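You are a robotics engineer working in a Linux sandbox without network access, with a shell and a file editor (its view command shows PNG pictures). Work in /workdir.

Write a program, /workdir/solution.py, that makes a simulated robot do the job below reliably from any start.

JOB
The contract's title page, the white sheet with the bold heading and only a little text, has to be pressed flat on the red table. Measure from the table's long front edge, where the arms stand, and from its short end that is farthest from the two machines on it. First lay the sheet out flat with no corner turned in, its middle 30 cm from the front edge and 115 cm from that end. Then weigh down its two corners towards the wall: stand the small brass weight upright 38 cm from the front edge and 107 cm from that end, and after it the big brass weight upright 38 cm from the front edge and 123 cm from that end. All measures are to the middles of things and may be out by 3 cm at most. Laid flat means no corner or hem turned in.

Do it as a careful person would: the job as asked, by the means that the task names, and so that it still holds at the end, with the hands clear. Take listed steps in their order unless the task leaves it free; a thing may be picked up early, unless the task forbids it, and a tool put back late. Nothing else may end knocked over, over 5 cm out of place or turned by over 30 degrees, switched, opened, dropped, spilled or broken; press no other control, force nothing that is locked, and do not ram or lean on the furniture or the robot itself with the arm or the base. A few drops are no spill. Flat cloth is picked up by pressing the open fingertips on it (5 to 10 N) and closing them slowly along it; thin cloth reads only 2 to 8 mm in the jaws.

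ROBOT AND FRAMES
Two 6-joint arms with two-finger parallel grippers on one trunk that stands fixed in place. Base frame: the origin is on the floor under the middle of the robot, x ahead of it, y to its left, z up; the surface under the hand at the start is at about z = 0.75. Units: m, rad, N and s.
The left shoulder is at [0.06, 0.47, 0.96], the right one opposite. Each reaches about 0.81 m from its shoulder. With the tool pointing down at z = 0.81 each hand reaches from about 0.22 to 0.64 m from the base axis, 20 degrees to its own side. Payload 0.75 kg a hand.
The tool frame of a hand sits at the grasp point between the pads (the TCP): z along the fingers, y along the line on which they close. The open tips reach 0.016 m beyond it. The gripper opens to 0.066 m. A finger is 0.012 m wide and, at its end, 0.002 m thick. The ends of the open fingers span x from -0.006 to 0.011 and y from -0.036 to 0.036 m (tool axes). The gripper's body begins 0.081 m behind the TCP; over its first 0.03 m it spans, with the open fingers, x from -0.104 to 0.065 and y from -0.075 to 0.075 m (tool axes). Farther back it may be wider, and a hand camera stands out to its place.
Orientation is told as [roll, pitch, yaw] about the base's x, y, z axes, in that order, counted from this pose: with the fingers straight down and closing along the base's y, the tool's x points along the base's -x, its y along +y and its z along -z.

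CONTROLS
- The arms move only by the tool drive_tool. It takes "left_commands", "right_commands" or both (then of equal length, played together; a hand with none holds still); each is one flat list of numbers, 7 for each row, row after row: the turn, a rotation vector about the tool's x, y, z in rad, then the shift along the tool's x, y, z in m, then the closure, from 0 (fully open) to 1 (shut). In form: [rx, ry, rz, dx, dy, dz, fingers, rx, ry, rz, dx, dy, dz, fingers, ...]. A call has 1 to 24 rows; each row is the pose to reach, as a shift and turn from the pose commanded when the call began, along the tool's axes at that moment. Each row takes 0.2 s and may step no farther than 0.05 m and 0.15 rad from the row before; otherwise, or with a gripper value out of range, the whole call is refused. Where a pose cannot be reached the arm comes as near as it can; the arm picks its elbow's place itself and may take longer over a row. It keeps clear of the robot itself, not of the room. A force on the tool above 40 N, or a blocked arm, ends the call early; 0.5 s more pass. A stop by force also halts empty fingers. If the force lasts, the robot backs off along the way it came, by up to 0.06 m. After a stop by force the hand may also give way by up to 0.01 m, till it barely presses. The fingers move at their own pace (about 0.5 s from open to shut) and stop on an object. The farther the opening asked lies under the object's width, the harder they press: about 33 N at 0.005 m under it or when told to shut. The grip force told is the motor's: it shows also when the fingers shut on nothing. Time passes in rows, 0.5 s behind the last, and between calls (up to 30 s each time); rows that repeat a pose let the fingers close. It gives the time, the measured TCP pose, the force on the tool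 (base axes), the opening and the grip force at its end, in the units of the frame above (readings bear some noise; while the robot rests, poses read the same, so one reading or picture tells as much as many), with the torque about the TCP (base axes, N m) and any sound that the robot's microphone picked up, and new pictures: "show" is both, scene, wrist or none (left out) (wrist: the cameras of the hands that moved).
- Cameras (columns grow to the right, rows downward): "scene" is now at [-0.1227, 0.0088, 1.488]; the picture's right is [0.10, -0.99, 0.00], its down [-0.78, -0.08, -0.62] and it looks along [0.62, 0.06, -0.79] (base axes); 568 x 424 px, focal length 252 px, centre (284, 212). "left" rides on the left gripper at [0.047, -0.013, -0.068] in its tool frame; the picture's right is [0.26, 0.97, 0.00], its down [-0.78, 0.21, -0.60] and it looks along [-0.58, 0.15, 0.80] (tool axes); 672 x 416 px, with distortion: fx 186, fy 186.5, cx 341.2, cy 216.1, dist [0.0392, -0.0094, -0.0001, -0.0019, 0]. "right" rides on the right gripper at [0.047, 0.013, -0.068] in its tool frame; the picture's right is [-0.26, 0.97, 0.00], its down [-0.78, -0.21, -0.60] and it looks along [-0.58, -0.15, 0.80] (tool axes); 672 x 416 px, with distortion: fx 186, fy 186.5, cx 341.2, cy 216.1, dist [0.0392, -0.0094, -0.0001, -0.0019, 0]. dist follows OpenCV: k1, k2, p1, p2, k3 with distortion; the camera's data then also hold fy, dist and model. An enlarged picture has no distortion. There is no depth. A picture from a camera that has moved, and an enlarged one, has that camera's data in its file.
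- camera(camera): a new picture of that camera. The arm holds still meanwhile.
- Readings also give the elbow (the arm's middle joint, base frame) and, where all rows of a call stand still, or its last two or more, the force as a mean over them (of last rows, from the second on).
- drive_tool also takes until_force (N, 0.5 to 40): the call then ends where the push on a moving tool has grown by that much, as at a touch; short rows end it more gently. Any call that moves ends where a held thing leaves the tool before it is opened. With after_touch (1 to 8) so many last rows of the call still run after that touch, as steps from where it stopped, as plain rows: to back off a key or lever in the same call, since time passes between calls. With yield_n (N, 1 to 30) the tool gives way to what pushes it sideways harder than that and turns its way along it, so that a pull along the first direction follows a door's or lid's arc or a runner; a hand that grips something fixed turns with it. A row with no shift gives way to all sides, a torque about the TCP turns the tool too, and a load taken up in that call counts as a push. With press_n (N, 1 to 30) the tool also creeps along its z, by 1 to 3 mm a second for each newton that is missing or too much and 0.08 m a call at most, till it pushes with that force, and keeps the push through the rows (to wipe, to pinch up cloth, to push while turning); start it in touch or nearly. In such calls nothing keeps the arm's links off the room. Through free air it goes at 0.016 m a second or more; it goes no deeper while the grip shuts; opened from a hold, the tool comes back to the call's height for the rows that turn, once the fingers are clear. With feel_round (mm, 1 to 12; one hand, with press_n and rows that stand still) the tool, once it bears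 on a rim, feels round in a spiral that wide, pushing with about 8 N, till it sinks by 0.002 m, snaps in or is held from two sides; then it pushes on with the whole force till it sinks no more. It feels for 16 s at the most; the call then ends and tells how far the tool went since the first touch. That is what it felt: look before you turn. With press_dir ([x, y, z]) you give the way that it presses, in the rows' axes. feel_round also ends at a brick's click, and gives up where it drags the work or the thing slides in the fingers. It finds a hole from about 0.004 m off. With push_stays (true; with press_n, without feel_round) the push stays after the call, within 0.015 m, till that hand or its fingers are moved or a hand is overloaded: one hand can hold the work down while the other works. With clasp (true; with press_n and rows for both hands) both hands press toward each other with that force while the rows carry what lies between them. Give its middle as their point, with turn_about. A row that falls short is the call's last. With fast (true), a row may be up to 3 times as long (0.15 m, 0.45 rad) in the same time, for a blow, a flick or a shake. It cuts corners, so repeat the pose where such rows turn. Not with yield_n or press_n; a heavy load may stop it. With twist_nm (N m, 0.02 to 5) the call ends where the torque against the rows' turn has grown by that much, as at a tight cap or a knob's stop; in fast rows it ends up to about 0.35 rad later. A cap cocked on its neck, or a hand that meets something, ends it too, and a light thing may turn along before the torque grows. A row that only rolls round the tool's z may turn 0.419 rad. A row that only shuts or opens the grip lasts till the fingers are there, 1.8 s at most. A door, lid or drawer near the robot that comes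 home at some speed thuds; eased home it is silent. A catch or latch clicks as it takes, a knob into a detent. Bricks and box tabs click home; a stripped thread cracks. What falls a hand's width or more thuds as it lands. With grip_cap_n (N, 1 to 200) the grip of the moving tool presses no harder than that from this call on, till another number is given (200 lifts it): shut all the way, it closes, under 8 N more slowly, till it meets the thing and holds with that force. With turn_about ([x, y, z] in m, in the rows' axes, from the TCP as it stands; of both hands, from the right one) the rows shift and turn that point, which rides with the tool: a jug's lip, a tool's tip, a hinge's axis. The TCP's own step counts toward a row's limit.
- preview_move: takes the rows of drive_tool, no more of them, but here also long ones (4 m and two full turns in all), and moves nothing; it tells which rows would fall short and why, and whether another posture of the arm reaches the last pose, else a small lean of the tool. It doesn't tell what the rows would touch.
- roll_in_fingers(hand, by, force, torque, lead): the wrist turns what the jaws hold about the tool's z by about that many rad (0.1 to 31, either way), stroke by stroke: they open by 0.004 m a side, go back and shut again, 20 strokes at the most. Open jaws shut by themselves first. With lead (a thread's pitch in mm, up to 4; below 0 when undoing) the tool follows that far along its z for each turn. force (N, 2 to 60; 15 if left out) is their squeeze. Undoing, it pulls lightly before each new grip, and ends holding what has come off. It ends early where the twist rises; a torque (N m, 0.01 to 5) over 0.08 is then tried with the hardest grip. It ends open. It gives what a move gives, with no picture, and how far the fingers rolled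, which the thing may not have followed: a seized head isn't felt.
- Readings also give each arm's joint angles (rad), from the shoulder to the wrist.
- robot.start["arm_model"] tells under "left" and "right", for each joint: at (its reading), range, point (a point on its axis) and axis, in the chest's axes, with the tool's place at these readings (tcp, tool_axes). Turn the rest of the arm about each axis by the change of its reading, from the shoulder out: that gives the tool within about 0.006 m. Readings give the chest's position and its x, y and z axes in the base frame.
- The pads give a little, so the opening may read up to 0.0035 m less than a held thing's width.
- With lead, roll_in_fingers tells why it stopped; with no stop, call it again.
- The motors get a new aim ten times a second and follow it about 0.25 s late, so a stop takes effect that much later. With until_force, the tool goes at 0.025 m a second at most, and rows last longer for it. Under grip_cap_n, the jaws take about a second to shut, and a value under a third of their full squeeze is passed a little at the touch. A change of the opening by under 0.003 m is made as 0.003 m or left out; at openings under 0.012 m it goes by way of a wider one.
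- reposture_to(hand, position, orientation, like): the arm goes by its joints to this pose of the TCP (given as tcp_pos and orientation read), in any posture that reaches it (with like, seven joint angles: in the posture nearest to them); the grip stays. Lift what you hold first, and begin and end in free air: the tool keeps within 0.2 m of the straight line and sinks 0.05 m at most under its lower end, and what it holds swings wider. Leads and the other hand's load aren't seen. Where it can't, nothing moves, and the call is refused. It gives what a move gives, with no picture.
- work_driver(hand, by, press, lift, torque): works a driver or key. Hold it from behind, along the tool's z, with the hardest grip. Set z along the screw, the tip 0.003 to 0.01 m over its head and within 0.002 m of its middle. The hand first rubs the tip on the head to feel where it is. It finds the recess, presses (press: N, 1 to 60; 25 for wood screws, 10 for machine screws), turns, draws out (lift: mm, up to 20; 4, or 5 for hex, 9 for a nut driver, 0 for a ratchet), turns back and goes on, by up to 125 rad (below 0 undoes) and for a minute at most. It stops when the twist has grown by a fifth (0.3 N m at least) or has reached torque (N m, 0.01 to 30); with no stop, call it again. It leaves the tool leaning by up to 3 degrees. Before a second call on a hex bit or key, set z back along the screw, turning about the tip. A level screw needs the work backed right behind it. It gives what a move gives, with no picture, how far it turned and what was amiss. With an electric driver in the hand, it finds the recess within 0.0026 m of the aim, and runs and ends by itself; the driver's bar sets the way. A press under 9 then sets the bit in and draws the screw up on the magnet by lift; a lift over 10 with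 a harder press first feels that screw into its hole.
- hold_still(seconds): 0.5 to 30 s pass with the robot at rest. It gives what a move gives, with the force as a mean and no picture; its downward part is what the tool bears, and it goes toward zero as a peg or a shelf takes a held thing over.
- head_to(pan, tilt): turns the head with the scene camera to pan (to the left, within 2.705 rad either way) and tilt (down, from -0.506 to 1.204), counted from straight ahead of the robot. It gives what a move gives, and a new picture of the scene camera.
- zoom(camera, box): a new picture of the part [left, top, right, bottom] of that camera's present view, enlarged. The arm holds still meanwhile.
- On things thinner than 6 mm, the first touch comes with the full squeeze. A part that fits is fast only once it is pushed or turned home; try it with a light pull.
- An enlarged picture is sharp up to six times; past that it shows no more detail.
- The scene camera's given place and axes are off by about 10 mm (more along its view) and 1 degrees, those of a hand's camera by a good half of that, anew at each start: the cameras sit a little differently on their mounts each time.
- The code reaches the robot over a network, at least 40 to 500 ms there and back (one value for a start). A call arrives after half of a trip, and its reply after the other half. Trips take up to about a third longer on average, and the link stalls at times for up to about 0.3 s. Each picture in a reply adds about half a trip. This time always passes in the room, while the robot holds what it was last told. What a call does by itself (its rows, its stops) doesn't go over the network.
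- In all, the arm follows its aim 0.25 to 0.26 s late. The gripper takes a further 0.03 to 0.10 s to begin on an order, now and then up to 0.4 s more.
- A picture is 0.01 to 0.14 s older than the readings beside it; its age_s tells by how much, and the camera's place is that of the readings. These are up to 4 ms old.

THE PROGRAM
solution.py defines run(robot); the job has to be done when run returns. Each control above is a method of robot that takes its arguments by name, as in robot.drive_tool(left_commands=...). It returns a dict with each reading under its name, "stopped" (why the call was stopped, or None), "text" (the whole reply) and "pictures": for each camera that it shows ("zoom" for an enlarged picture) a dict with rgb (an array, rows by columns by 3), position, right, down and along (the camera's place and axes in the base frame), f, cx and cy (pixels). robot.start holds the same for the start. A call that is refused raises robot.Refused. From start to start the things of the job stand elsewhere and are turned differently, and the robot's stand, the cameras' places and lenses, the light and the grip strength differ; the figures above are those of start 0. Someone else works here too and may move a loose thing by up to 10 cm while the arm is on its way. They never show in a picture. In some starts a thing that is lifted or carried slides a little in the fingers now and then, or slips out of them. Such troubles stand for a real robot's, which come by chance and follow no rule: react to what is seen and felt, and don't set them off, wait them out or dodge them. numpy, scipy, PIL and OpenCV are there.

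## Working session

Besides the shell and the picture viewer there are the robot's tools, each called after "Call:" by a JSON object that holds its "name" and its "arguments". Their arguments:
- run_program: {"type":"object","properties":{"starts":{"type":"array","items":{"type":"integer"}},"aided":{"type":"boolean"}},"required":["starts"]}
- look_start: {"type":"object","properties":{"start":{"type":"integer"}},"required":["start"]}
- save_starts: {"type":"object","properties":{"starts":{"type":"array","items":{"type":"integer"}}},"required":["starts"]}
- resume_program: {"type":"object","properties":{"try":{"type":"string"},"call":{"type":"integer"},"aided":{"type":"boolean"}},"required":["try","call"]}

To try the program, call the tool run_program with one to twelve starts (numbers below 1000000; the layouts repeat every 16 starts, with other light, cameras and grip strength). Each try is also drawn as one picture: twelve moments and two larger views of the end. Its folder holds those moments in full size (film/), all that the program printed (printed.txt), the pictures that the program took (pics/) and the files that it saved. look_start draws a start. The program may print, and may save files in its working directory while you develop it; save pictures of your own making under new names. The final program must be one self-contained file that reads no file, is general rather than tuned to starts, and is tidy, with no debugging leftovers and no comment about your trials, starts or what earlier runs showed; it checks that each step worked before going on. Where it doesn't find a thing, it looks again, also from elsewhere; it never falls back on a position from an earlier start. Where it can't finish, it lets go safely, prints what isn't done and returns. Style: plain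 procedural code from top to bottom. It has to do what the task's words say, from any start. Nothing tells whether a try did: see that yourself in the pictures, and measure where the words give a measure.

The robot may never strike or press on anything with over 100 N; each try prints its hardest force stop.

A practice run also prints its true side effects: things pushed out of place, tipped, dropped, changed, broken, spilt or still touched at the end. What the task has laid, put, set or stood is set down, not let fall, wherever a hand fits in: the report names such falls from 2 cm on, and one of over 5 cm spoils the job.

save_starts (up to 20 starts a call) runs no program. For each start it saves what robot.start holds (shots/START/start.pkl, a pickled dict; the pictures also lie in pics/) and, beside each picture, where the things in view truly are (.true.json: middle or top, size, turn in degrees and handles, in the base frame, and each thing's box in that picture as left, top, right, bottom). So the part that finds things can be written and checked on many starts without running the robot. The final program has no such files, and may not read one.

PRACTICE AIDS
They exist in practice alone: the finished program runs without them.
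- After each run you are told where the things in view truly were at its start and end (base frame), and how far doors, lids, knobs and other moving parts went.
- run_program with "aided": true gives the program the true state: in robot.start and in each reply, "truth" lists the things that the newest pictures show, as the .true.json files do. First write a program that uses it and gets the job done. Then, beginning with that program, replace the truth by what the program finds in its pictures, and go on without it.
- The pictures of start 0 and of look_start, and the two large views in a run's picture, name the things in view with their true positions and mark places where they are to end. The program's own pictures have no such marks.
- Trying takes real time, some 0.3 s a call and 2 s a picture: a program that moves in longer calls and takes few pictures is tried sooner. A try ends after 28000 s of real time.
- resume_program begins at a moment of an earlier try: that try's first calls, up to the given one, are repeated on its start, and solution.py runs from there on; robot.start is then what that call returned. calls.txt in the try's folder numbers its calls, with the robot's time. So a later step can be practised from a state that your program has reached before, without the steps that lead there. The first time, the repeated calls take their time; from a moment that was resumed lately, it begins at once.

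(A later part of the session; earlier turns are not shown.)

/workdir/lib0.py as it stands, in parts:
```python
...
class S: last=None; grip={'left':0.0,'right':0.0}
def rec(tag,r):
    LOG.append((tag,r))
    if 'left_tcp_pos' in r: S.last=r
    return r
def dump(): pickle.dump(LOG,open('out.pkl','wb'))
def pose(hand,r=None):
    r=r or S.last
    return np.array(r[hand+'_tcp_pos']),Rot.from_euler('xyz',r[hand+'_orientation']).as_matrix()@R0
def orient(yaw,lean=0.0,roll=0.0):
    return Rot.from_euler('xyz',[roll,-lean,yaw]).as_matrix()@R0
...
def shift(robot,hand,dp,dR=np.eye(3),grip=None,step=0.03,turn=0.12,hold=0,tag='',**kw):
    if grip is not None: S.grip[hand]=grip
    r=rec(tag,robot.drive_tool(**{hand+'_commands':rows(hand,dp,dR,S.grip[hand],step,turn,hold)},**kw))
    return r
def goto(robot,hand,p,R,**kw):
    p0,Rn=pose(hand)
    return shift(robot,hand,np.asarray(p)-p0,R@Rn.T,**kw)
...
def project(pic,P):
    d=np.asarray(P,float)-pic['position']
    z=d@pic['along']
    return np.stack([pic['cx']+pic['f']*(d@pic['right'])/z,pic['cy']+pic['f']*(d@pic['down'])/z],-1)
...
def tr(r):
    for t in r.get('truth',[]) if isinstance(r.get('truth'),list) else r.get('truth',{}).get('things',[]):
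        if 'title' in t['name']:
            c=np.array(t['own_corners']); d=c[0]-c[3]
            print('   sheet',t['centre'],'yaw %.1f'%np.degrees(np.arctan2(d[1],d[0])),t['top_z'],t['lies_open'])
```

Call:
{"name": "run_program", "arguments": {"starts": [0], "aided": true}}

```text
start 0: the program ran to its end; ended at 45 s after 25 calls; force stops 0; side effects: paper is still touched; picture: runs/007_start0/film.png
truly, at the start (base frame, m): title contract sheet middle [0.36, 0.34, 0.75], its own corners [[0.54, 0.317, 0.75], [0.442, 0.502, 0.75], [0.18, 0.363, 0.75], [0.278, 0.178, 0.75]], 100% lying open; hundred gram weight middle [0.271, 0.056, 0.767], turned -36.0 degrees; half kilo weight middle [0.274, -0.375, 0.779], turned 162.0 degrees; plain toilet roll middle [0.55, -0.04, 0.799], turned -150.0 degrees; plain toilet roll middle [0.54, -0.16, 0.799], turned 0.0 degrees; plain toilet roll middle [0.67, -0.045, 0.799], turned -80.0 degrees; plain toilet roll middle [0.66, -0.17, 0.799], turned 70.0 degrees; tissue strip middle [0.72, 0.465, 0.75], its own corners [[0.572, 0.411, 0.75], [0.872, 0.421, 0.75], [0.868, 0.519, 0.75], [0.568, 0.509, 0.75]], 100% lying open
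truly, at the end (base frame, m): title contract sheet middle [0.362, 0.34, 0.75], its own corners [[0.542, 0.317, 0.75], [0.444, 0.502, 0.75], [0.182, 0.363, 0.75], [0.28, 0.178, 0.75]], 100% lying open; hundred gram weight middle [0.271, 0.056, 0.767], turned -36.0 degrees; half kilo weight middle [0.274, -0.375, 0.779], turned 162.0 degrees; roll wrapper crank middle [0.596, -0.575, 0.923], turned to 0.0 degrees (shut 0.0, open 360.0); roll wrapper turntable middle [0.64, -0.39, 0.807], turned to 0.0 degrees (shut 0.0, open 360.0); middle contract sheet middle [0.456, 0.687, 0.751], its own corners [[0.42, 0.509, 0.751], [0.612, 0.594, 0.751], [0.492, 0.865, 0.75], [0.3, 0.78, 0.75]], 100% lying open; tissue strip middle [0.72, 0.465, 0.75], its own corners [[0.572, 0.411, 0.75], [0.872, 0.421, 0.75], [0.868, 0.519, 0.75], [0.568, 0.509, 0.75]], 100% lying open; last contract sheet middle [0.462, 0.69, 0.75], its own corners [[0.455, 0.508, 0.75], [0.631, 0.623, 0.75], [0.469, 0.872, 0.75], [0.293, 0.757, 0.75]], 100% lying open; plain toilet roll middle [0.54, -0.16, 0.799], turned 0.0 degrees; plain toilet roll middle [0.55, -0.04, 0.799], turned -150.0 degrees; wrapped toilet roll middle [0.8, 0.34, 0.799], turned -40.0 degrees; wrapped toilet roll middle [0.8, 0.22, 0.799], turned -65.0 degrees
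truly, parts that move: roll wrapper crank turns from 0 (shut) to 360 (open) degrees: 0 at the start, 0 to 0 on the way, 0 at the end; roll wrapper turntable turns from 0 (shut) to 360 (open) degrees: 0 at the start, 0 to 0 on the way, 0 at the end
l [0.3698, 0.3299, 0.7845] [0.037, -0.054, -0.265] Ft [-3.2  1.2 -6. ] Mt [-0.04  0.39  0.02] 0.066
press [0.3715, 0.3287, 0.7691] [0.035, -0.061, -0.269] Ft [  3.2   1.4 -14.3] Mt [0.55 0.03 0.09] 0.0658
r0 [0.3719, 0.3283, 0.7687] [0.016, -0.061, -0.267] Ft [ -0.2   0.1 -16. ] Mt [0.23 0.48 0.14] 0.0658
r1 [0.372, 0.3281, 0.7679] [-0.005, -0.061, -0.265] Ft [ -1.4  -1.1 -15.6] Mt [0.34 0.5  0.16] 0.066
r2 [0.372, 0.328, 0.7675] [-0.021, -0.061, -0.264] Ft [  1.9  -2.3 -15.2] Mt [0.25 0.41 0.08] 0.066
r3 [0.3725, 0.328, 0.7676] [-0.04, -0.061, -0.262] Ft [ -2.4  -2.8 -14. ] Mt [-0.7  -0.34  0.02] 0.0658
r4 [0.3728, 0.3276, 0.7684] [-0.063, -0.059, -0.261] Ft [ -0.1  -2.5 -13.5] Mt [-0.71 -0.39  0.04] 0.0655
r5 [0.3729, 0.3275, 0.7693] [-0.084, -0.065, -0.266] Ft [ -6.4  -3.9 -12.6] Mt [-0.72 -0.02  0.01] 0.0655
r6 [0.3731, 0.3273, 0.7698] [-0.098, -0.063, -0.262] Ft [  0.8  -3.5 -13.7] Mt [-0.73 -0.4   0.08] 0.0655
r7 [0.3738, 0.3271, 0.7708] [-0.12, -0.063, -0.252] Ft [ -5.   -3.6 -11. ] Mt [-0.73 -0.38  0.03] 0.0655
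r8 [0.374, 0.3272, 0.7714] [-0.145, -0.066, -0.255] Ft [ -4.6  -5.8 -13. ] Mt [-0.81 -0.31  0.06] 0.0653
r9 [0.374, 0.3269, 0.7723] [-0.159, -0.066, -0.257] Ft [ -3.7  -5.3 -14.7] Mt [-0.83 -0.24  0.07] 0.0653
b0 [0.3737, 0.327, 0.7721] [-0.148, -0.066, -0.261] Ft [ -1.   -3.1 -16.5] Mt [-0.38  0.36 -0.04] 0.0655
b1 [0.3735, 0.3274, 0.7713] [-0.127, -0.07, -0.256] Ft [ -5.1  -4.  -16.3] Mt [-0.49  0.41  0.03] 0.0655
b2 [0.3728, 0.3285, 0.7705] [-0.105, -0.066, -0.258] Ft [  0.4  -1.9 -16.2] Mt [-0.32  0.36 -0.04] 0.0655
b3 [0.3722, 0.3288, 0.7694] [-0.082, -0.066, -0.267] Ft [  3.2  -1.3 -15.6] Mt [-0.29  0.36  0.01] 0.0658
b4 [0.3722, 0.329, 0.7689] [-0.064, -0.066, -0.265] Ft [  8.3   0.2 -15.5] Mt [-0.35 -0.21  0.01] 0.0658
b5 [0.3723, 0.3292, 0.768] [-0.042, -0.066, -0.263] Ft [  7.5  -0.6 -18.1] Mt [-0.46  0.18  0.01] 0.066
b6 [0.3721, 0.3296, 0.7676] [-0.024, -0.063, -0.26] Ft [  5.5   0.8 -13. ] Mt [ 0.26 -0.04  0.03] 0.066
b7 [0.3715, 0.3299, 0.768] [-0.004, -0.059, -0.255] Ft [  6.5   2.  -10.2] Mt [ 0.5  -0.39 -0.07] 0.066
b8 [0.3717, 0.3298, 0.7684] [0.012, -0.061, -0.262] Ft [  7.6   2.6 -12.9] Mt [ 0.66 -0.31 -0.03] 0.0658
b9 [0.3716, 0.3299, 0.7691] [0.035, -0.059, -0.262] Ft [  8.    3.5 -14.2] Mt [ 0.61 -0.24 -0.02] 0.0658
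   sheet [0.362, 0.34, 0.75] yaw 27.9 0.751 1.0
```

```bash
cd /workdir; cat $(ls -d runs/*_start0 | tail -1)/printed.txt | head -12
```

```text
l [0.3698, 0.3299, 0.7845] [0.037, -0.054, -0.265] Ft [-3.2  1.2 -6. ] Mt [-0.04  0.39  0.02] 0.066
press [0.3715, 0.3287, 0.7691] [0.035, -0.061, -0.269] Ft [  3.2   1.4 -14.3] Mt [0.55 0.03 0.09] 0.0658
r0 [0.3719, 0.3283, 0.7687] [0.016, -0.061, -0.267] Ft [ -0.2   0.1 -16. ] Mt [0.23 0.48 0.14] 0.0658
r1 [0.372, 0.3281, 0.7679] [-0.005, -0.061, -0.265] Ft [ -1.4  -1.1 -15.6] Mt [0.34 0.5  0.16] 0.066
r2 [0.372, 0.328, 0.7675] [-0.021, -0.061, -0.264] Ft [  1.9  -2.3 -15.2] Mt [0.25 0.41 0.08] 0.066
r3 [0.3725, 0.328, 0.7676] [-0.04, -0.061, -0.262] Ft [ -2.4  -2.8 -14. ] Mt [-0.7  -0.34  0.02] 0.0658
r4 [0.3728, 0.3276, 0.7684] [-0.063, -0.059, -0.261] Ft [ -0.1  -2.5 -13.5] Mt [-0.71 -0.39  0.04] 0.0655
r5 [0.3729, 0.3275, 0.7693] [-0.084, -0.065, -0.266] Ft [ -6.4  -3.9 -12.6] Mt [-0.72 -0.02  0.01] 0.0655
r6 [0.3731, 0.3273, 0.7698] [-0.098, -0.063, -0.262] Ft [  0.8  -3.5 -13.7] Mt [-0.73 -0.4   0.08] 0.0655
r7 [0.3738, 0.3271, 0.7708] [-0.12, -0.063, -0.252] Ft [ -5.   -3.6 -11. ] Mt [-0.73 -0.38  0.03] 0.0655
r8 [0.374, 0.3272, 0.7714] [-0.145, -0.066, -0.255] Ft [ -4.6  -5.8 -13. ] Mt [-0.81 -0.31  0.06] 0.0653
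r9 [0.374, 0.3269, 0.7723] [-0.159, -0.066, -0.257] Ft [ -3.7  -5.3 -14.7] Mt [-0.83 -0.24  0.07] 0.0653
```

```bash
cd /workdir; cat >> lib0.py <<'E'
def mom(tag,hand='left'):
    p,R=pose(hand); M=np.array(S.last[hand+'_moment']); F=np.array(S.last[hand+'_force'])
    print(tag,S.last[hand+'_tcp_pos'],S.last[hand+'_orientation'],'Ft',np.round(R.T@F,1),'Mt',np.round(R.T@M,2),S.last[hand+'_width'],S.last['stopped'])
E
cat lib0.py > solution.py; cat >> solution.py <<'E'
def run(robot):
    rec('start',robot.start)
    goto(robot,'right',[0.33,-0.40,1.02],orient(0.2))
    R=orient(-0.26,0.05,-0.028)
    goto(robot,'left',[0.37,0.33,0.83],R,grip=0.0)
    goto(robot,'left',[0.37,0.33,0.785],R,step=0.01); mom('l')
    shift(robot,'left',[0,0,0],hold=12,press_n=8); mom('press')
    for i in range(4):
        r=shift(robot,'left',[0.03,-0.04,0],Rot.from_euler('z',-0.12).as_matrix(),step=0.006,show='scene',press_n=8); mom('m%d'%i); tr(r)
    r=shift(robot,'left',[0,0,0],hold=6,press_n=1,show='scene'); mom('light'); tr(r)
    for i in range(4):
        r=shift(robot,'left',[0,0,0.003],show='scene'); mom('up'); tr(r)
    r=shift(robot,'left',[0,0,0.08],step=0.008,show='both'); mom('up'); tr(r)
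    dump()
E
```

```text
(no output)
```

Call:
{"name": "run_program", "arguments": {"starts": [0], "aided": true}}

```text
start 0: the program ran to its end; ended at 33 s after 14 calls; force stops 0; side effects: none; picture: runs/008_start0/film.png
truly, at the start (base frame, m): title contract sheet middle [0.36, 0.34, 0.75], its own corners [[0.54, 0.317, 0.75], [0.442, 0.502, 0.75], [0.18, 0.363, 0.75], [0.278, 0.178, 0.75]], 100% lying open; hundred gram weight middle [0.271, 0.056, 0.767], turned -36.0 degrees; half kilo weight middle [0.274, -0.375, 0.779], turned 162.0 degrees; plain toilet roll middle [0.55, -0.04, 0.799], turned -150.0 degrees; plain toilet roll middle [0.54, -0.16, 0.799], turned 0.0 degrees; plain toilet roll middle [0.67, -0.045, 0.799], turned -80.0 degrees; plain toilet roll middle [0.66, -0.17, 0.799], turned 70.0 degrees; tissue strip middle [0.72, 0.465, 0.75], its own corners [[0.572, 0.411, 0.75], [0.872, 0.421, 0.75], [0.868, 0.519, 0.75], [0.568, 0.509, 0.75]], 100% lying open
truly, at the end (base frame, m): title contract sheet middle [0.463, 0.195, 0.75], its own corners [[0.641, 0.161, 0.75], [0.555, 0.352, 0.75], [0.284, 0.229, 0.75], [0.371, 0.038, 0.75]], 100% lying open; hundred gram weight middle [0.271, 0.056, 0.767], turned -36.0 degrees; half kilo weight middle [0.274, -0.375, 0.779], turned 162.0 degrees; plain toilet roll middle [0.55, -0.04, 0.799], turned -150.0 degrees; plain toilet roll middle [0.67, -0.045, 0.799], turned -80.0 degrees; wrapped toilet roll middle [0.8, 0.22, 0.799], turned -65.0 degrees; wrapped toilet roll middle [0.8, 0.1, 0.799], turned -90.0 degrees; roll wrapper crank middle [0.596, -0.575, 0.923], turned to 0.0 degrees (shut 0.0, open 360.0); plain toilet roll middle [0.54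, -0.16, 0.799], turned 0.0 degrees; wrapped toilet roll middle [0.8, 0.34, 0.799], turned -40.0 degrees; roll wrapper turntable middle [0.64, -0.39, 0.807], turned to 0.0 degrees (shut 0.0, open 360.0); plain toilet roll middle [0.8, -0.04, 0.799], turned -10.0 degrees; plain toilet roll middle [0.66, -0.17, 0.799], turned 70.0 degrees; tissue strip middle [0.72, 0.465, 0.75], its own corners [[0.572, 0.411, 0.75], [0.872, 0.421, 0.75], [0.868, 0.519, 0.75], [0.568, 0.509, 0.75]], 100% lying open
truly, parts that move: roll wrapper crank turns from 0 (shut) to 360 (open) degrees: 0 at the start, 0 to 0 on the way, 0 at the end; roll wrapper turntable turns from 0 (shut) to 360 (open) degrees: 0 at the start, 0 to 0 on the way, 0 at the end
l [0.3692, 0.3297, 0.7844] [-0.026, -0.056, -0.26] Ft [-3.2  0.8 -6.1] Mt [-0.1   0.38  0.11] 0.066 None
press [0.3712, 0.3284, 0.7676] [-0.028, -0.063, -0.262] Ft [  7.3   1.1 -13.4] Mt [-0.38 -0.36  0.06] 0.066 None
m0 [0.4003, 0.2909, 0.7675] [-0.033, -0.056, -0.377] Ft [ 11.4   2.3 -14.1] Mt [ 0.12 -0.26  0.12] 0.066 None
   sheet [0.392, 0.302, 0.75] yaw 21.3 0.752 1.0
m1 [0.4294, 0.2503, 0.7678] [-0.029, -0.058, -0.501] Ft [ 13.5   2.2 -13. ] Mt [ 0.39 -0.28  0.04] 0.0658 None
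   sheet [0.418, 0.264, 0.75] yaw 21.9 0.751 1.0
m2 [0.4603, 0.2102, 0.7683] [-0.033, -0.063, -0.616] Ft [ 14.7  -0.2 -12.8] Mt [ 0.28 -0.3   0.05] 0.066 None
   sheet [0.444, 0.227, 0.75] yaw 24.1 0.751 1.0
m3 [0.4905, 0.1694, 0.7683] [-0.031, -0.059, -0.735] Ft [ 16.9  -1.5 -14.8] Mt [ 0.36 -0.29 -0.02] 0.066 None
   sheet [0.47, 0.19, 0.75] yaw 26.2 0.751 1.0
light [0.4897, 0.1697, 0.7684] [-0.032, -0.054, -0.733] Ft [ 4.  -0.8 -7. ] Mt [ 0.11  0.   -0.05] 0.0658 None
   sheet [0.469, 0.191, 0.75] yaw 26.2 0.751 1.0
up [0.4896, 0.1697, 0.7684] [-0.032, -0.054, -0.733] Ft [ 4.3  1.3 -5. ] Mt [ 0.03 -0.39 -0.02] 0.0658 None
   sheet [0.469, 0.191, 0.75] yaw 26.2 0.751 1.0
up [0.4884, 0.1699, 0.7683] [-0.033, -0.047, -0.735] Ft [ 1.2 -0.2 -2.4] Mt [ 0.01 -0.33 -0.01] 0.066 None
   sheet [0.468, 0.191, 0.75] yaw 26.0 0.751 1.0
up [0.4873, 0.1706, 0.7682] [-0.035, -0.04, -0.735] Ft [-4.1 -0.2 -0.2] Mt [-0.02 -0.39 -0.03] 0.066 None
   sheet [0.467, 0.192, 0.75] yaw 25.8 0.751 1.0
up [0.4861, 0.1714, 0.7681] [-0.035, -0.033, -0.735] Ft [-4.   1.7  1.2] Mt [-0.06 -0.41 -0.02] 0.066 None
   sheet [0.466, 0.193, 0.75] yaw 25.5 0.751 1.0
up [0.4804, 0.1735, 0.8313] [-0.042, 0.002, -0.743] Ft [-1.1  0.3  8.5] Mt [ 0.05 -0.39 -0.  ] 0.066 None
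   sheet [0.463, 0.195, 0.75] yaw 24.5 0.751 1.0
```

```bash
cd /workdir; cat >> lib0.py <<'E'
def things(r):
    t=r.get('truth',[])
    return t if isinstance(t,list) else t.get('things',[])
def zoom_on(robot,pic,P,m=6,tag='',camera='scene'):
    uv=project(pic,P); h,w=pic['rgb'].shape[:2]
    lo=np.maximum(uv.min(0)-m,0); hi=np.minimum(uv.max(0)+m,[w,h])
    if (hi-lo).min()<10: return None
    return rec(tag,robot.zoom(camera=camera,box=[int(lo[0]),int(lo[1]),int(hi[0]),int(hi[1])]))
E
cat lib0.py > solution.py; cat >> solution.py <<'E'
def run(robot):
    rec('start',robot.start)
    sh=[t for t in things(robot.start) if 'title' in t['name']][0]
    C=np.array(sh['own_corners']); c=np.array(sh['centre'])
    goto(robot,'right',[0.33,-0.42,1.02],orient(0.2))
    goto(robot,'left',[0.55,0.55,0.95],orient(0.16))
    for k,(pan,tilt) in enumerate([(0.1,0.9),(-0.4,1.15),(-0.9,0.75),(0.6,0.45),(1.25,0.6),(1.6,1.15),(0.1,0.9)]):
        pic=rec('head%d'%k,robot.head_to(pan=pan,tilt=tilt))['pictures']['scene']
        if k!=2: zoom_on(robot,pic,C,tag='sheet%d'%k)
        if k==0:
            zoom_on(robot,pic,[[0.17,0.65,0.75],[0.75,0.65,0.75],[0.17,-0.05,0.75],[0.75,-0.05,0.75]],tag='work')
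            zoom_on(robot,pic,[[0.17,0.25,0.75],[0.45,0.25,0.75],[0.17,-0.5,0.75],[0.45,-0.5,0.75]],tag='weights')
        if k==2: zoom_on(robot,pic,[[0.1,-0.55,0.75],[0.35,-0.55,0.75],[0.1,-1.4,0.75],[0.35,-1.4,0.75]],tag='right')
        if k==4:
            zoom_on(robot,pic,[[0.1,0.55,0.75],[0.35,0.55,0.75],[0.1,1.2,0.75],[0.35,1.2,0.75]],tag='left')
            zoom_on(robot,pic,[[0.12,1.1,0.75],[0.75,1.1,0.75],[0.12,1.55,0.75],[0.75,1.55,0.75]],tag='end')
    dump()
E
```

```text
(no output)
```

Call:
{"name": "run_program", "arguments": {"starts": [0,2,5,8,9,12,13,14,17,22], "aided": true}}

```text
start 0: the program ran to its end; ended at 26 s after 20 calls; force stops 0; side effects: none; picture: runs/009_start0/film.png
truly, at the start (base frame, m): title contract sheet middle [0.36, 0.34, 0.75], its own corners [[0.54, 0.317, 0.75], [0.442, 0.502, 0.75], [0.18, 0.363, 0.75], [0.278, 0.178, 0.75]], 100% lying open; hundred gram weight middle [0.271, 0.056, 0.767], turned -36.0 degrees; half kilo weight middle [0.274, -0.375, 0.779], turned 162.0 degrees; plain toilet roll middle [0.55, -0.04, 0.799], turned -150.0 degrees; plain toilet roll middle [0.54, -0.16, 0.799], turned 0.0 degrees; plain toilet roll middle [0.67, -0.045, 0.799], turned -80.0 degrees; plain toilet roll middle [0.66, -0.17, 0.799], turned 70.0 degrees; tissue strip middle [0.72, 0.465, 0.75], its own corners [[0.572, 0.411, 0.75], [0.872, 0.421, 0.75], [0.868, 0.519, 0.75], [0.568, 0.509, 0.75]], 100% lying open
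truly, at the end (base frame, m): title contract sheet middle [0.36, 0.34, 0.75], its own corners [[0.54, 0.317, 0.75], [0.442, 0.502, 0.75], [0.18, 0.363, 0.75], [0.278, 0.178, 0.75]], 100% lying open; hundred gram weight middle [0.271, 0.056, 0.767], turned -36.0 degrees; half kilo weight middle [0.274, -0.375, 0.779], turned 162.0 degrees; last contract sheet middle [0.462, 0.69, 0.75], its own corners [[0.455, 0.508, 0.75], [0.631, 0.623, 0.75], [0.469, 0.872, 0.75], [0.293, 0.757, 0.75]], 100% lying open; middle contract sheet middle [0.456, 0.687, 0.751], its own corners [[0.42, 0.509, 0.751], [0.612, 0.594, 0.751], [0.492, 0.865, 0.75], [0.3, 0.78, 0.75]], 100% lying open; tissue strip middle [0.72, 0.465, 0.75], its own corners [[0.572, 0.411, 0.75], [0.872, 0.421, 0.75], [0.868, 0.519, 0.75], [0.568, 0.509, 0.75]], 100% lying open; roll wrapper crank middle [0.596, -0.575, 0.923], turned to 0.0 degrees (shut 0.0, open 360.0); wrapped toilet roll middle [0.8, 0.34, 0.799], turned -40.0 degrees; roll wrapper turntable middle [0.64, -0.39, 0.807], turned to 0.0 degrees (shut 0.0, open 360.0); plain toilet roll middle [0.54, -0.16, 0.799], turned 0.0 degrees; rucksack middle [0.685, 0.956, 0.967], turned 4.0 degrees; wrapped toilet roll middle [0.8, 0.22, 0.799], turned -65.0 degrees; banded twin pack middle [0.58, -0.725, 0.799], turned 0.0 degrees
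truly, parts that move: roll wrapper crank turns from 0 (shut) to 360 (open) degrees: 0 at the start, 0 to 0 on the way, 0 at the end; roll wrapper turntable turns from 0 (shut) to 360 (open) degrees: 0 at the start, 0 to 0 on the way, 0 at the end

start 2: the program ran to its end; ended at 20 s after 20 calls; force stops 0; side effects: none; picture: runs/009_start2/film.png
truly, at the start (base frame, m): title contract sheet middle [0.41, 0.34, 0.75], its own corners [[0.59, 0.317, 0.75], [0.492, 0.502, 0.75], [0.23, 0.363, 0.75], [0.328, 0.178, 0.75]], 100% lying open; hundred gram weight middle [0.299, 0.111, 0.767], turned 88.0 degrees; half kilo weight middle [0.274, -0.178, 0.779], turned 77.0 degrees; plain toilet roll middle [0.6, -0.04, 0.799], turned -150.0 degrees; plain toilet roll middle [0.59, -0.16, 0.799], turned 0.0 degrees; plain toilet roll middle [0.72, -0.045, 0.799], turned -80.0 degrees; plain toilet roll middle [0.71, -0.17, 0.799], turned 70.0 degrees
truly, at the end (base frame, m): title contract sheet middle [0.41, 0.34, 0.75], its own corners [[0.59, 0.317, 0.75], [0.492, 0.502, 0.75], [0.23, 0.363, 0.75], [0.328, 0.178, 0.75]], 100% lying open; hundred gram weight middle [0.299, 0.111, 0.767], turned 88.0 degrees; half kilo weight middle [0.274, -0.178, 0.779], turned 77.0 degrees; middle contract sheet middle [0.506, 0.687, 0.751], its own corners [[0.47, 0.509, 0.751], [0.662, 0.594, 0.751], [0.542, 0.865, 0.75], [0.35, 0.78, 0.75]], 100% lying open; last contract sheet middle [0.512, 0.69, 0.75], its own corners [[0.505, 0.508, 0.75], [0.681, 0.623, 0.75], [0.519, 0.872, 0.75], [0.343, 0.757, 0.75]], 100% lying open; tissue strip middle [0.77, 0.465, 0.75], its own corners [[0.622, 0.411, 0.75], [0.922, 0.421, 0.75], [0.918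, 0.519, 0.75], [0.618, 0.509, 0.75]], 100% lying open; roll wrapper crank middle [0.646, -0.575, 0.923], turned to 0.0 degrees (shut 0.0, open 360.0); wrapped toilet roll middle [0.85, 0.34, 0.799], turned -40.0 degrees; roll wrapper turntable middle [0.69, -0.39, 0.807], turned to 0.0 degrees (shut 0.0, open 360.0); plain toilet roll middle [0.59, -0.16, 0.799], turned 0.0 degrees; rucksack middle [0.735, 0.956, 0.967], turned 4.0 degrees
truly, parts that move: roll wrapper turntable turns from 0 (shut) to 360 (open) degrees: 0 at the start, 0 to 0 on the way, 0 at the end; roll wrapper crank turns from 0 (shut) to 360 (open) degrees: 0 at the start, 0 to 0 on the way, 0 at the end

start 5: the program ran to its end; ended at 29 s after 20 calls; force stops 0; side effects: none; picture: runs/009_start5/film.png
truly, at the start (base frame, m): title contract sheet middle [0.36, 0.39, 0.75], its own corners [[0.54, 0.367, 0.75], [0.442, 0.552, 0.75], [0.18, 0.413, 0.75], [0.278, 0.228, 0.75]], 100% lying open; hundred gram weight middle [0.279, 0.086, 0.767], turned 1.0 degrees; half kilo weight middle [0.297, -0.337, 0.779], turned 95.0 degrees; plain toilet roll middle [0.55, 0.01, 0.799], turned -150.0 degrees; plain toilet roll middle [0.54, -0.11, 0.799], turned 0.0 degrees; tissue strip middle [0.72, 0.515, 0.75], its own corners [[0.572, 0.461, 0.75], [0.872, 0.471, 0.75], [0.868, 0.569, 0.75], [0.568, 0.559, 0.75]], 100% lying open; wrapped toilet roll middle [0.8, 0.39, 0.799], turned -40.0 degrees; wrapped toilet roll middle [0.8, 0.27, 0.799], turned -65.0 degrees
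truly, at the end (base frame, m): title contract sheet middle [0.36, 0.39, 0.75], its own corners [[0.54, 0.367, 0.75], [0.442, 0.552, 0.75], [0.18, 0.413, 0.75], [0.278, 0.228, 0.75]], 100% lying open; hundred gram weight middle [0.279, 0.086, 0.767], turned 1.0 degrees; half kilo weight middle [0.297, -0.337, 0.779], turned 95.0 degrees; tissue strip middle [0.72, 0.515, 0.75], its own corners [[0.572, 0.461, 0.75], [0.872, 0.471, 0.75], [0.868, 0.569, 0.75], [0.568, 0.559, 0.75]], 100% lying open; middle contract sheet middle [0.456, 0.737, 0.751], its own corners [[0.42, 0.559, 0.751], [0.612, 0.644, 0.751], [0.492, 0.915, 0.75], [0.3, 0.83, 0.75]], 100% lying open; last contract sheet middle [0.462, 0.74, 0.75], its own corners [[0.455, 0.558, 0.75], [0.631, 0.673, 0.75], [0.469, 0.922, 0.75], [0.293, 0.807, 0.75]], 100% lying open; roll wrapper crank middle [0.596, -0.525, 0.923], turned to 0.0 degrees (shut 0.0, open 360.0); wrapped toilet roll middle [0.8, 0.39, 0.799], turned -40.0 degrees; roll wrapper turntable middle [0.64, -0.34, 0.807], turned to 0.0 degrees (shut 0.0, open 360.0); wrapped toilet roll middle [0.8, 0.27, 0.799], turned -65.0 degrees; banded twin pack middle [0.58, -0.675, 0.799], turned 0.0 degrees; plain toilet roll middle [0.54, -0.11, 0.799], turned 0.0 degrees
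truly, parts that move: roll wrapper crank turns from 0 (shut) to 360 (open) degrees: 0 at the start, 0 to 0 on the way, 0 at the end; roll wrapper turntable turns from 0 (shut) to 360 (open) degrees: 0 at the start, 0 to 0 on the way, 0 at the end

start 8: the program ran to its end; ended at 24 s after 20 calls; force stops 0; side effects: none; picture: runs/009_start8/film.png
truly, at the start (base frame, m): title contract sheet middle [0.36, 0.29, 0.75], its own corners [[0.54, 0.267, 0.75], [0.442, 0.452, 0.75], [0.18, 0.313, 0.75], [0.278, 0.128, 0.75]], 100% lying open; hundred gram weight middle [0.227, 0.043, 0.767], turned 44.0 degrees; half kilo weight middle [0.248, -0.294, 0.779], turned -10.0 degrees; plain toilet roll middle [0.55, -0.09, 0.799], turned -150.0 degrees; plain toilet roll middle [0.54, -0.21, 0.799], turned 0.0 degrees
truly, at the end (base frame, m): title contract sheet middle [0.36, 0.29, 0.75], its own corners [[0.54, 0.267, 0.75], [0.442, 0.452, 0.75], [0.18, 0.313, 0.75], [0.278, 0.128, 0.75]], 100% lying open; hundred gram weight middle [0.227, 0.043, 0.767], turned 44.0 degrees; half kilo weight middle [0.248, -0.294, 0.779], turned -10.0 degrees; last contract sheet middle [0.462, 0.64, 0.75], its own corners [[0.455, 0.458, 0.75], [0.631, 0.573, 0.75], [0.469, 0.822, 0.75], [0.293, 0.707, 0.75]], 100% lying open; middle contract sheet middle [0.456, 0.637, 0.751], its own corners [[0.42, 0.459, 0.751], [0.612, 0.544, 0.751], [0.492, 0.815, 0.75], [0.3, 0.73, 0.75]], 100% lying open; tissue strip middle [0.72, 0.415, 0.75], its own corners [[0.572, 0.361, 0.75], [0.872, 0.371, 0.75], [0.868, 0.469, 0.75], [0.568, 0.459, 0.75]], 100% lying open; roll wrapper crank middle [0.596, -0.625, 0.923], turned to 0.0 degrees (shut 0.0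, open 360.0); plain toilet roll middle [0.54, -0.21, 0.799], turned 0.0 degrees; roll wrapper turntable middle [0.64, -0.44, 0.807], turned to 0.0 degrees (shut 0.0, open 360.0); rucksack middle [0.685, 0.906, 0.967], turned 4.0 degrees; wrapped toilet roll middle [0.8, 0.29, 0.799], turned -40.0 degrees; plain toilet roll middle [0.66, -0.22, 0.799], turned 70.0 degrees
truly, parts that move: roll wrapper crank turns from 0 (shut) to 360 (open) degrees: 0 at the start, 0 to 0 on the way, 0 at the end; roll wrapper turntable turns from 0 (shut) to 360 (open) degrees: 0 at the start, 0 to 0 on the way, 0 at the end

start 9: the program ran to its end; ended at 20 s after 20 calls; force stops 0; side effects: none; picture: runs/009_start9/film.png
truly, at the start (base frame, m): title contract sheet middle [0.36, 0.34, 0.75], its own corners [[0.54, 0.317, 0.75], [0.442, 0.502, 0.75], [0.18, 0.363, 0.75], [0.278, 0.178, 0.75]], 100% lying open; hundred gram weight middle [0.268, 0.084, 0.767], turned -123.0 degrees; half kilo weight middle [0.272, -0.243, 0.779], turned 57.0 degrees; plain toilet roll middle [0.55, -0.04, 0.799], turned -150.0 degrees; plain toilet roll middle [0.54, -0.16, 0.799], turned 0.0 degrees
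truly, at the end (base frame, m): title contract sheet middle [0.36, 0.34, 0.75], its own corners [[0.54, 0.317, 0.75], [0.442, 0.502, 0.75], [0.18, 0.363, 0.75], [0.278, 0.178, 0.75]], 100% lying open; hundred gram weight middle [0.268, 0.084, 0.767], turned -123.0 degrees; half kilo weight middle [0.272, -0.243, 0.779], turned 57.0 degrees; last contract sheet middle [0.462, 0.69, 0.75], its own corners [[0.455, 0.508, 0.75], [0.631, 0.623, 0.75], [0.469, 0.872, 0.75], [0.293, 0.757, 0.75]], 100% lying open; middle contract sheet middle [0.456, 0.687, 0.751], its own corners [[0.42, 0.509, 0.751], [0.612, 0.594, 0.751], [0.492, 0.865, 0.75], [0.3, 0.78, 0.75]], 100% lying open; tissue strip middle [0.72, 0.465, 0.75], its own corners [[0.572, 0.411, 0.75], [0.872, 0.421, 0.75], [0.868, 0.519, 0.75], [0.568, 0.509, 0.75]], 100% lying open; roll wrapper crank middle [0.596, -0.575, 0.923], turned to 0.0 degrees (shut 0.0, open 360.0); wrapped toilet roll middle [0.8, 0.34, 0.799], turned -40.0 degrees; roll wrapper turntable middle [0.64, -0.39, 0.807], turned to 0.0 degrees (shut 0.0, open 360.0); plain toilet roll middle [0.54, -0.16, 0.799], turned 0.0 degrees; rucksack middle [0.685, 0.956, 0.967], turned 4.0 degrees; wrapped toilet roll middle [0.8, 0.22, 0.799], turned -65.0 degrees; banded twin pack middle [0.58, -0.725, 0.799], turned 0.0 degrees
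truly, parts that move: roll wrapper crank turns from 0 (shut) to 360 (open) degrees: 0 at the start, 0 to 0 on the way, 0 at the end; roll wrapper turntable turns from 0 (shut) to 360 (open) degrees: 0 at the start, 0 to 0 on the way, 0 at the end

start 12: the program ran to its end; ended at 21 s after 20 calls; force stops 0; side effects: none; picture: runs/009_start12/film.png
truly, at the start (base frame, m): title contract sheet middle [0.36, 0.39, 0.75], its own corners [[0.54, 0.367, 0.75], [0.442, 0.552, 0.75], [0.18, 0.413, 0.75], [0.278, 0.228, 0.75]], 100% lying open; hundred gram weight middle [0.239, 0.112, 0.767], turned -71.0 degrees; half kilo weight middle [0.231, -0.326, 0.779], turned -146.0 degrees; plain toilet roll middle [0.55, 0.01, 0.799], turned -150.0 degrees; plain toilet roll middle [0.54, -0.11, 0.799], turned 0.0 degrees; plain toilet roll middle [0.67, 0.005, 0.799], turned -80.0 degrees; plain toilet roll middle [0.66, -0.12, 0.799], turned 70.0 degrees; middle contract sheet middle [0.456, 0.737, 0.751], its own corners [[0.42, 0.559, 0.751], [0.612, 0.644, 0.751], [0.492, 0.915, 0.75], [0.3, 0.83, 0.75]], 100% lying open; last contract sheet middle [0.462, 0.74, 0.75], its own corners [[0.455, 0.558, 0.75], [0.631, 0.673, 0.75], [0.469, 0.922, 0.75], [0.293, 0.807, 0.75]], 100% lying open; tissue strip middle [0.72, 0.515, 0.75], its own corners [[0.572, 0.461, 0.75], [0.872, 0.471, 0.75], [0.868, 0.569, 0.75], [0.568, 0.559, 0.75]], 100% lying open; wrapped toilet roll middle [0.8, 0.39, 0.799], turned -40.0 degrees
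truly, at the end (base frame, m): title contract sheet middle [0.36, 0.39, 0.75], its own corners [[0.54, 0.367, 0.75], [0.442, 0.552, 0.75], [0.18, 0.413, 0.75], [0.278, 0.228, 0.75]], 100% lying open; hundred gram weight middle [0.239, 0.112, 0.767], turned -71.0 degrees; half kilo weight middle [0.231, -0.326, 0.779], turned -146.0 degrees; tissue strip middle [0.72, 0.515, 0.75], its own corners [[0.572, 0.461, 0.75], [0.872, 0.471, 0.75], [0.868, 0.569, 0.75], [0.568, 0.559, 0.75]], 100% lying open; middle contract sheet middle [0.456, 0.737, 0.751], its own corners [[0.42, 0.559, 0.751], [0.612, 0.644, 0.751], [0.492, 0.915, 0.75], [0.3, 0.83, 0.75]], 100% lying open; last contract sheet middle [0.462, 0.74, 0.75], its own corners [[0.455, 0.558, 0.75], [0.631, 0.673, 0.75], [0.469, 0.922, 0.75], [0.293, 0.807, 0.75]], 100% lying open; roll wrapper crank middle [0.596, -0.525, 0.923], turned to 0.0 degrees (shut 0.0, open 360.0); wrapped toilet roll middle [0.8, 0.39, 0.799], turned -40.0 degrees; roll wrapper turntable middle [0.64, -0.34, 0.807], turned to 0.0 degrees (shut 0.0, open 360.0); wrapped toilet roll middle [0.8, 0.27, 0.799], turned -65.0 degrees; banded twin pack middle [0.58, -0.675, 0.799], turned 0.0 degrees; plain toilet roll middle [0.54, -0.11, 0.799], turned 0.0 degrees
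truly, parts that move: roll wrapper crank turns from 0 (shut) to 360 (open) degrees: 0 at the start, 0 to 0 on the way, 0 at the end; roll wrapper turntable turns from 0 (shut) to 360 (open) degrees: 0 at the start, 0 to 0 on the way, 0 at the end

start 13: the program ran to its end; ended at 20 s after 20 calls; force stops 0; side effects: none; picture: runs/009_start13/film.png
truly, at the start (base frame, m): title contract sheet middle [0.41, 0.34, 0.75], its own corners [[0.59, 0.317, 0.75], [0.492, 0.502, 0.75], [0.23, 0.363, 0.75], [0.328, 0.178, 0.75]], 100% lying open; hundred gram weight middle [0.354, 0.056, 0.767], turned -16.0 degrees; half kilo weight middle [0.338, -0.16, 0.779], turned -40.0 degrees; plain toilet roll middle [0.6, -0.04, 0.799], turned -150.0 degrees; plain toilet roll middle [0.59, -0.16, 0.799], turned 0.0 degrees; plain toilet roll middle [0.72, -0.045, 0.799], turned -80.0 degrees; plain toilet roll middle [0.71, -0.17, 0.799], turned 70.0 degrees
truly, at the end (base frame, m): title contract sheet middle [0.41, 0.34, 0.75], its own corners [[0.59, 0.317, 0.75], [0.492, 0.502, 0.75], [0.23, 0.363, 0.75], [0.328, 0.178, 0.75]], 100% lying open; hundred gram weight middle [0.354, 0.056, 0.767], turned -16.0 degrees; half kilo weight middle [0.338, -0.16, 0.779], turned -40.0 degrees; middle contract sheet middle [0.506, 0.687, 0.751], its own corners [[0.47, 0.509, 0.751], [0.662, 0.594, 0.751], [0.542, 0.865, 0.75], [0.35, 0.78, 0.75]], 100% lying open; last contract sheet middle [0.512, 0.69, 0.75], its own corners [[0.505, 0.508, 0.75], [0.681, 0.623, 0.75], [0.519, 0.872, 0.75], [0.343, 0.757, 0.75]], 100% lying open; tissue strip middle [0.77, 0.465, 0.75], its own corners [[0.622, 0.411, 0.75], [0.922, 0.421, 0.75], [0.918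, 0.519, 0.75], [0.618, 0.509, 0.75]], 100% lying open; roll wrapper crank middle [0.646, -0.575, 0.923], turned to 0.0 degrees (shut 0.0, open 360.0); wrapped toilet roll middle [0.85, 0.34, 0.799], turned -40.0 degrees; roll wrapper turntable middle [0.69, -0.39, 0.807], turned to 0.0 degrees (shut 0.0, open 360.0); plain toilet roll middle [0.59, -0.16, 0.799], turned 0.0 degrees; rucksack middle [0.735, 0.956, 0.967], turned 4.0 degrees
truly, parts that move: roll wrapper crank turns from 0 (shut) to 360 (open) degrees: 0 at the start, 0 to 0 on the way, 0 at the end; roll wrapper turntable turns from 0 (shut) to 360 (open) degrees: 0 at the start, 0 to 0 on the way, 0 at the end

start 14: the program ran to its end; ended at 21 s after 20 calls; force stops 0; side effects: none; picture: runs/009_start14/film.png
truly, at the start (base frame, m): title contract sheet middle [0.36, 0.29, 0.75], its own corners [[0.54, 0.267, 0.75], [0.442, 0.452, 0.75], [0.18, 0.313, 0.75], [0.278, 0.128, 0.75]], 100% lying open; hundred gram weight middle [0.274, -0.033, 0.767], turned -129.0 degrees; half kilo weight middle [0.249, -0.332, 0.779], turned -72.0 degrees; plain toilet roll middle [0.55, -0.09, 0.799], turned -150.0 degrees; plain toilet roll middle [0.54, -0.21, 0.799], turned 0.0 degrees; plain toilet roll middle [0.67, -0.095, 0.799], turned -80.0 degrees; plain toilet roll middle [0.66, -0.22, 0.799], turned 70.0 degrees
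truly, at the end (base frame, m): title contract sheet middle [0.36, 0.29, 0.75], its own corners [[0.54, 0.267, 0.75], [0.442, 0.452, 0.75], [0.18, 0.313, 0.75], [0.278, 0.128, 0.75]], 100% lying open; hundred gram weight middle [0.274, -0.033, 0.767], turned -129.0 degrees; half kilo weight middle [0.249, -0.332, 0.779], turned -72.0 degrees; last contract sheet middle [0.462, 0.64, 0.75], its own corners [[0.455, 0.458, 0.75], [0.631, 0.573, 0.75], [0.469, 0.822, 0.75], [0.293, 0.707, 0.75]], 100% lying open; middle contract sheet middle [0.456, 0.637, 0.751], its own corners [[0.42, 0.459, 0.751], [0.612, 0.544, 0.751], [0.492, 0.815, 0.75], [0.3, 0.73, 0.75]], 100% lying open; tissue strip middle [0.72, 0.415, 0.75], its own corners [[0.572, 0.361, 0.75], [0.872, 0.371, 0.75], [0.868, 0.469, 0.75], [0.568, 0.459, 0.75]], 100% lying open; roll wrapper crank middle [0.596, -0.625, 0.923], turned to 0.0 degrees (shut 0.0, open 360.0); plain toilet roll middle [0.54, -0.21, 0.799], turned 0.0 degrees; roll wrapper turntable middle [0.64, -0.44, 0.807], turned to 0.0 degrees (shut 0.0, open 360.0); rucksack middle [0.685, 0.906, 0.967], turned 4.0 degrees; wrapped toilet roll middle [0.8, 0.29, 0.799], turned -40.0 degrees; plain toilet roll middle [0.66, -0.22, 0.799], turned 70.0 degrees
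truly, parts that move: roll wrapper crank turns from 0 (shut) to 360 (open) degrees: 0 at the start, 0 to 0 on the way, 0 at the end; roll wrapper turntable turns from 0 (shut) to 360 (open) degrees: 0 at the start, 0 to 0 on the way, 0 at the end

start 17: the program ran to its end; ended at 29 s after 20 calls; force stops 0; side effects: none; picture: runs/009_start17/film.png
truly, at the start (base frame, m): title contract sheet middle [0.36, 0.34, 0.75], its own corners [[0.54, 0.317, 0.75], [0.442, 0.502, 0.75], [0.18, 0.363, 0.75], [0.278, 0.178, 0.75]], 100% lying open; hundred gram weight middle [0.243, 0.135, 0.767], turned 146.0 degrees; half kilo weight middle [0.229, -0.312, 0.779], turned -17.0 degrees; plain toilet roll middle [0.55, -0.04, 0.799], turned -150.0 degrees; plain toilet roll middle [0.54, -0.16, 0.799], turned 0.0 degrees; plain toilet roll middle [0.67, -0.045, 0.799], turned -80.0 degrees; plain toilet roll middle [0.66, -0.17, 0.799], turned 70.0 degrees
truly, at the end (base frame, m): title contract sheet middle [0.36, 0.34, 0.75], its own corners [[0.54, 0.317, 0.75], [0.442, 0.502, 0.75], [0.18, 0.363, 0.75], [0.278, 0.178, 0.75]], 100% lying open; hundred gram weight middle [0.243, 0.135, 0.767], turned 146.0 degrees; half kilo weight middle [0.229, -0.312, 0.779], turned -17.0 degrees; last contract sheet middle [0.462, 0.69, 0.75], its own corners [[0.455, 0.508, 0.75], [0.631, 0.623, 0.75], [0.469, 0.872, 0.75], [0.293, 0.757, 0.75]], 100% lying open; middle contract sheet middle [0.456, 0.687, 0.751], its own corners [[0.42, 0.509, 0.751], [0.612, 0.594, 0.751], [0.492, 0.865, 0.75], [0.3, 0.78, 0.75]], 100% lying open; tissue strip middle [0.72, 0.465, 0.75], its own corners [[0.572, 0.411, 0.75], [0.872, 0.421, 0.75],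 [0.868, 0.519, 0.75], [0.568, 0.509, 0.75]], 100% lying open; roll wrapper crank middle [0.596, -0.575, 0.923], turned to 0.0 degrees (shut 0.0, open 360.0); wrapped toilet roll middle [0.8, 0.34, 0.799], turned -40.0 degrees; roll wrapper turntable middle [0.64, -0.39, 0.807], turned to 0.0 degrees (shut 0.0, open 360.0); plain toilet roll middle [0.54, -0.16, 0.799], turned 0.0 degrees; rucksack middle [0.685, 0.956, 0.967], turned 4.0 degrees; wrapped toilet roll middle [0.8, 0.22, 0.799], turned -65.0 degrees; banded twin pack middle [0.58, -0.725, 0.799], turned 0.0 degrees
truly, parts that move: roll wrapper crank turns from 0 (shut) to 360 (open) degrees: 0 at the start, 0 to 0 on the way, 0 at the end; roll wrapper turntable turns from 0 (shut) to 360 (open) degrees: 0 at the start, 0 to 0 on the way, 0 at the end

start 22: the program ran to its end; ended at 18 s after 20 calls; force stops 0; side effects: none; picture: runs/009_start22/film.png
truly, at the start (base frame, m): title contract sheet middle [0.36, 0.34, 0.75], its own corners [[0.54, 0.317, 0.75], [0.442, 0.502, 0.75], [0.18, 0.363, 0.75], [0.278, 0.178, 0.75]], 100% lying open; hundred gram weight middle [0.254, 0.139, 0.767], turned -78.0 degrees; half kilo weight middle [0.273, -0.357, 0.779], turned 130.0 degrees; plain toilet roll middle [0.55, -0.04, 0.799], turned -150.0 degrees; plain toilet roll middle [0.54, -0.16, 0.799], turned 0.0 degrees; plain toilet roll middle [0.67, -0.045, 0.799], turned -80.0 degrees; plain toilet roll middle [0.66, -0.17, 0.799], turned 70.0 degrees
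truly, at the end (base frame, m): title contract sheet middle [0.36, 0.34, 0.75], its own corners [[0.54, 0.317, 0.75], [0.442, 0.502, 0.75], [0.18, 0.363, 0.75], [0.278, 0.178, 0.75]], 100% lying open; hundred gram weight middle [0.254, 0.139, 0.767], turned -78.0 degrees; half kilo weight middle [0.273, -0.357, 0.779], turned 130.0 degrees; last contract sheet middle [0.462, 0.69, 0.75], its own corners [[0.455, 0.508, 0.75], [0.631, 0.623, 0.75], [0.469, 0.872, 0.75], [0.293, 0.757, 0.75]], 100% lying open; middle contract sheet middle [0.456, 0.687, 0.751], its own corners [[0.42, 0.509, 0.751], [0.612, 0.594, 0.751], [0.492, 0.865, 0.75], [0.3, 0.78, 0.75]], 100% lying open; tissue strip middle [0.72, 0.465, 0.75], its own corners [[0.572, 0.411, 0.75], [0.872, 0.421, 0.75], [0.868, 0.519, 0.75], [0.568, 0.509, 0.75]], 100% lying open; roll wrapper crank middle [0.596, -0.575, 0.923], turned to 0.0 degrees (shut 0.0, open 360.0); wrapped toilet roll middle [0.8, 0.34, 0.799], turned -40.0 degrees; roll wrapper turntable middle [0.64, -0.39, 0.807], turned to 0.0 degrees (shut 0.0, open 360.0); plain toilet roll middle [0.54, -0.16, 0.799], turned 0.0 degrees; rucksack middle [0.685, 0.956, 0.967], turned 4.0 degrees; wrapped toilet roll middle [0.8, 0.22, 0.799], turned -65.0 degrees
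truly, parts that move: roll wrapper crank turns from 0 (shut) to 360 (open) degrees: 0 at the start, 0 to 0 on the way, 0 at the end; roll wrapper turntable turns from 0 (shut) to 360 (open) degrees: 0 at the start, 0 to 0 on the way, 0 at the end
```

```bash
cd /workdir; python3 - <<'E'
import pickle,cv2,numpy as np
rows=[]
for s in [0,2,8,12,13]:
    L=dict(pickle.load(open(f'runs/009_start{s}/out.pkl','rb')))
    ims=[]
    for k in ['end','left','right']:
        p=L[k]['pictures']['zoom']; im=p['rgb'][:,:,::-1]
        if s==0: print(k,im.shape,p['f'])
        sc=min(560/im.shape[1],300/im.shape[0]); im=cv2.resize(im,None,fx=sc,fy=sc,interpolation=cv2.INTER_AREA)
        ims.append(cv2.copyMakeBorder(im,0,300-im.shape[0],0,(560 if k=='end' else 400)-min(im.shape[1],560 if k=='end' else 400),0)[:,:560 if k=='end' else 400])
    rows.append(np.hstack(ims))
cv2.imwrite('pics/a.png',np.vstack(rows))
E
```

```text
end (424, 568, 3) 1052.8
left (424, 568, 3) 883.3
right (424, 568, 3) 841.6
```

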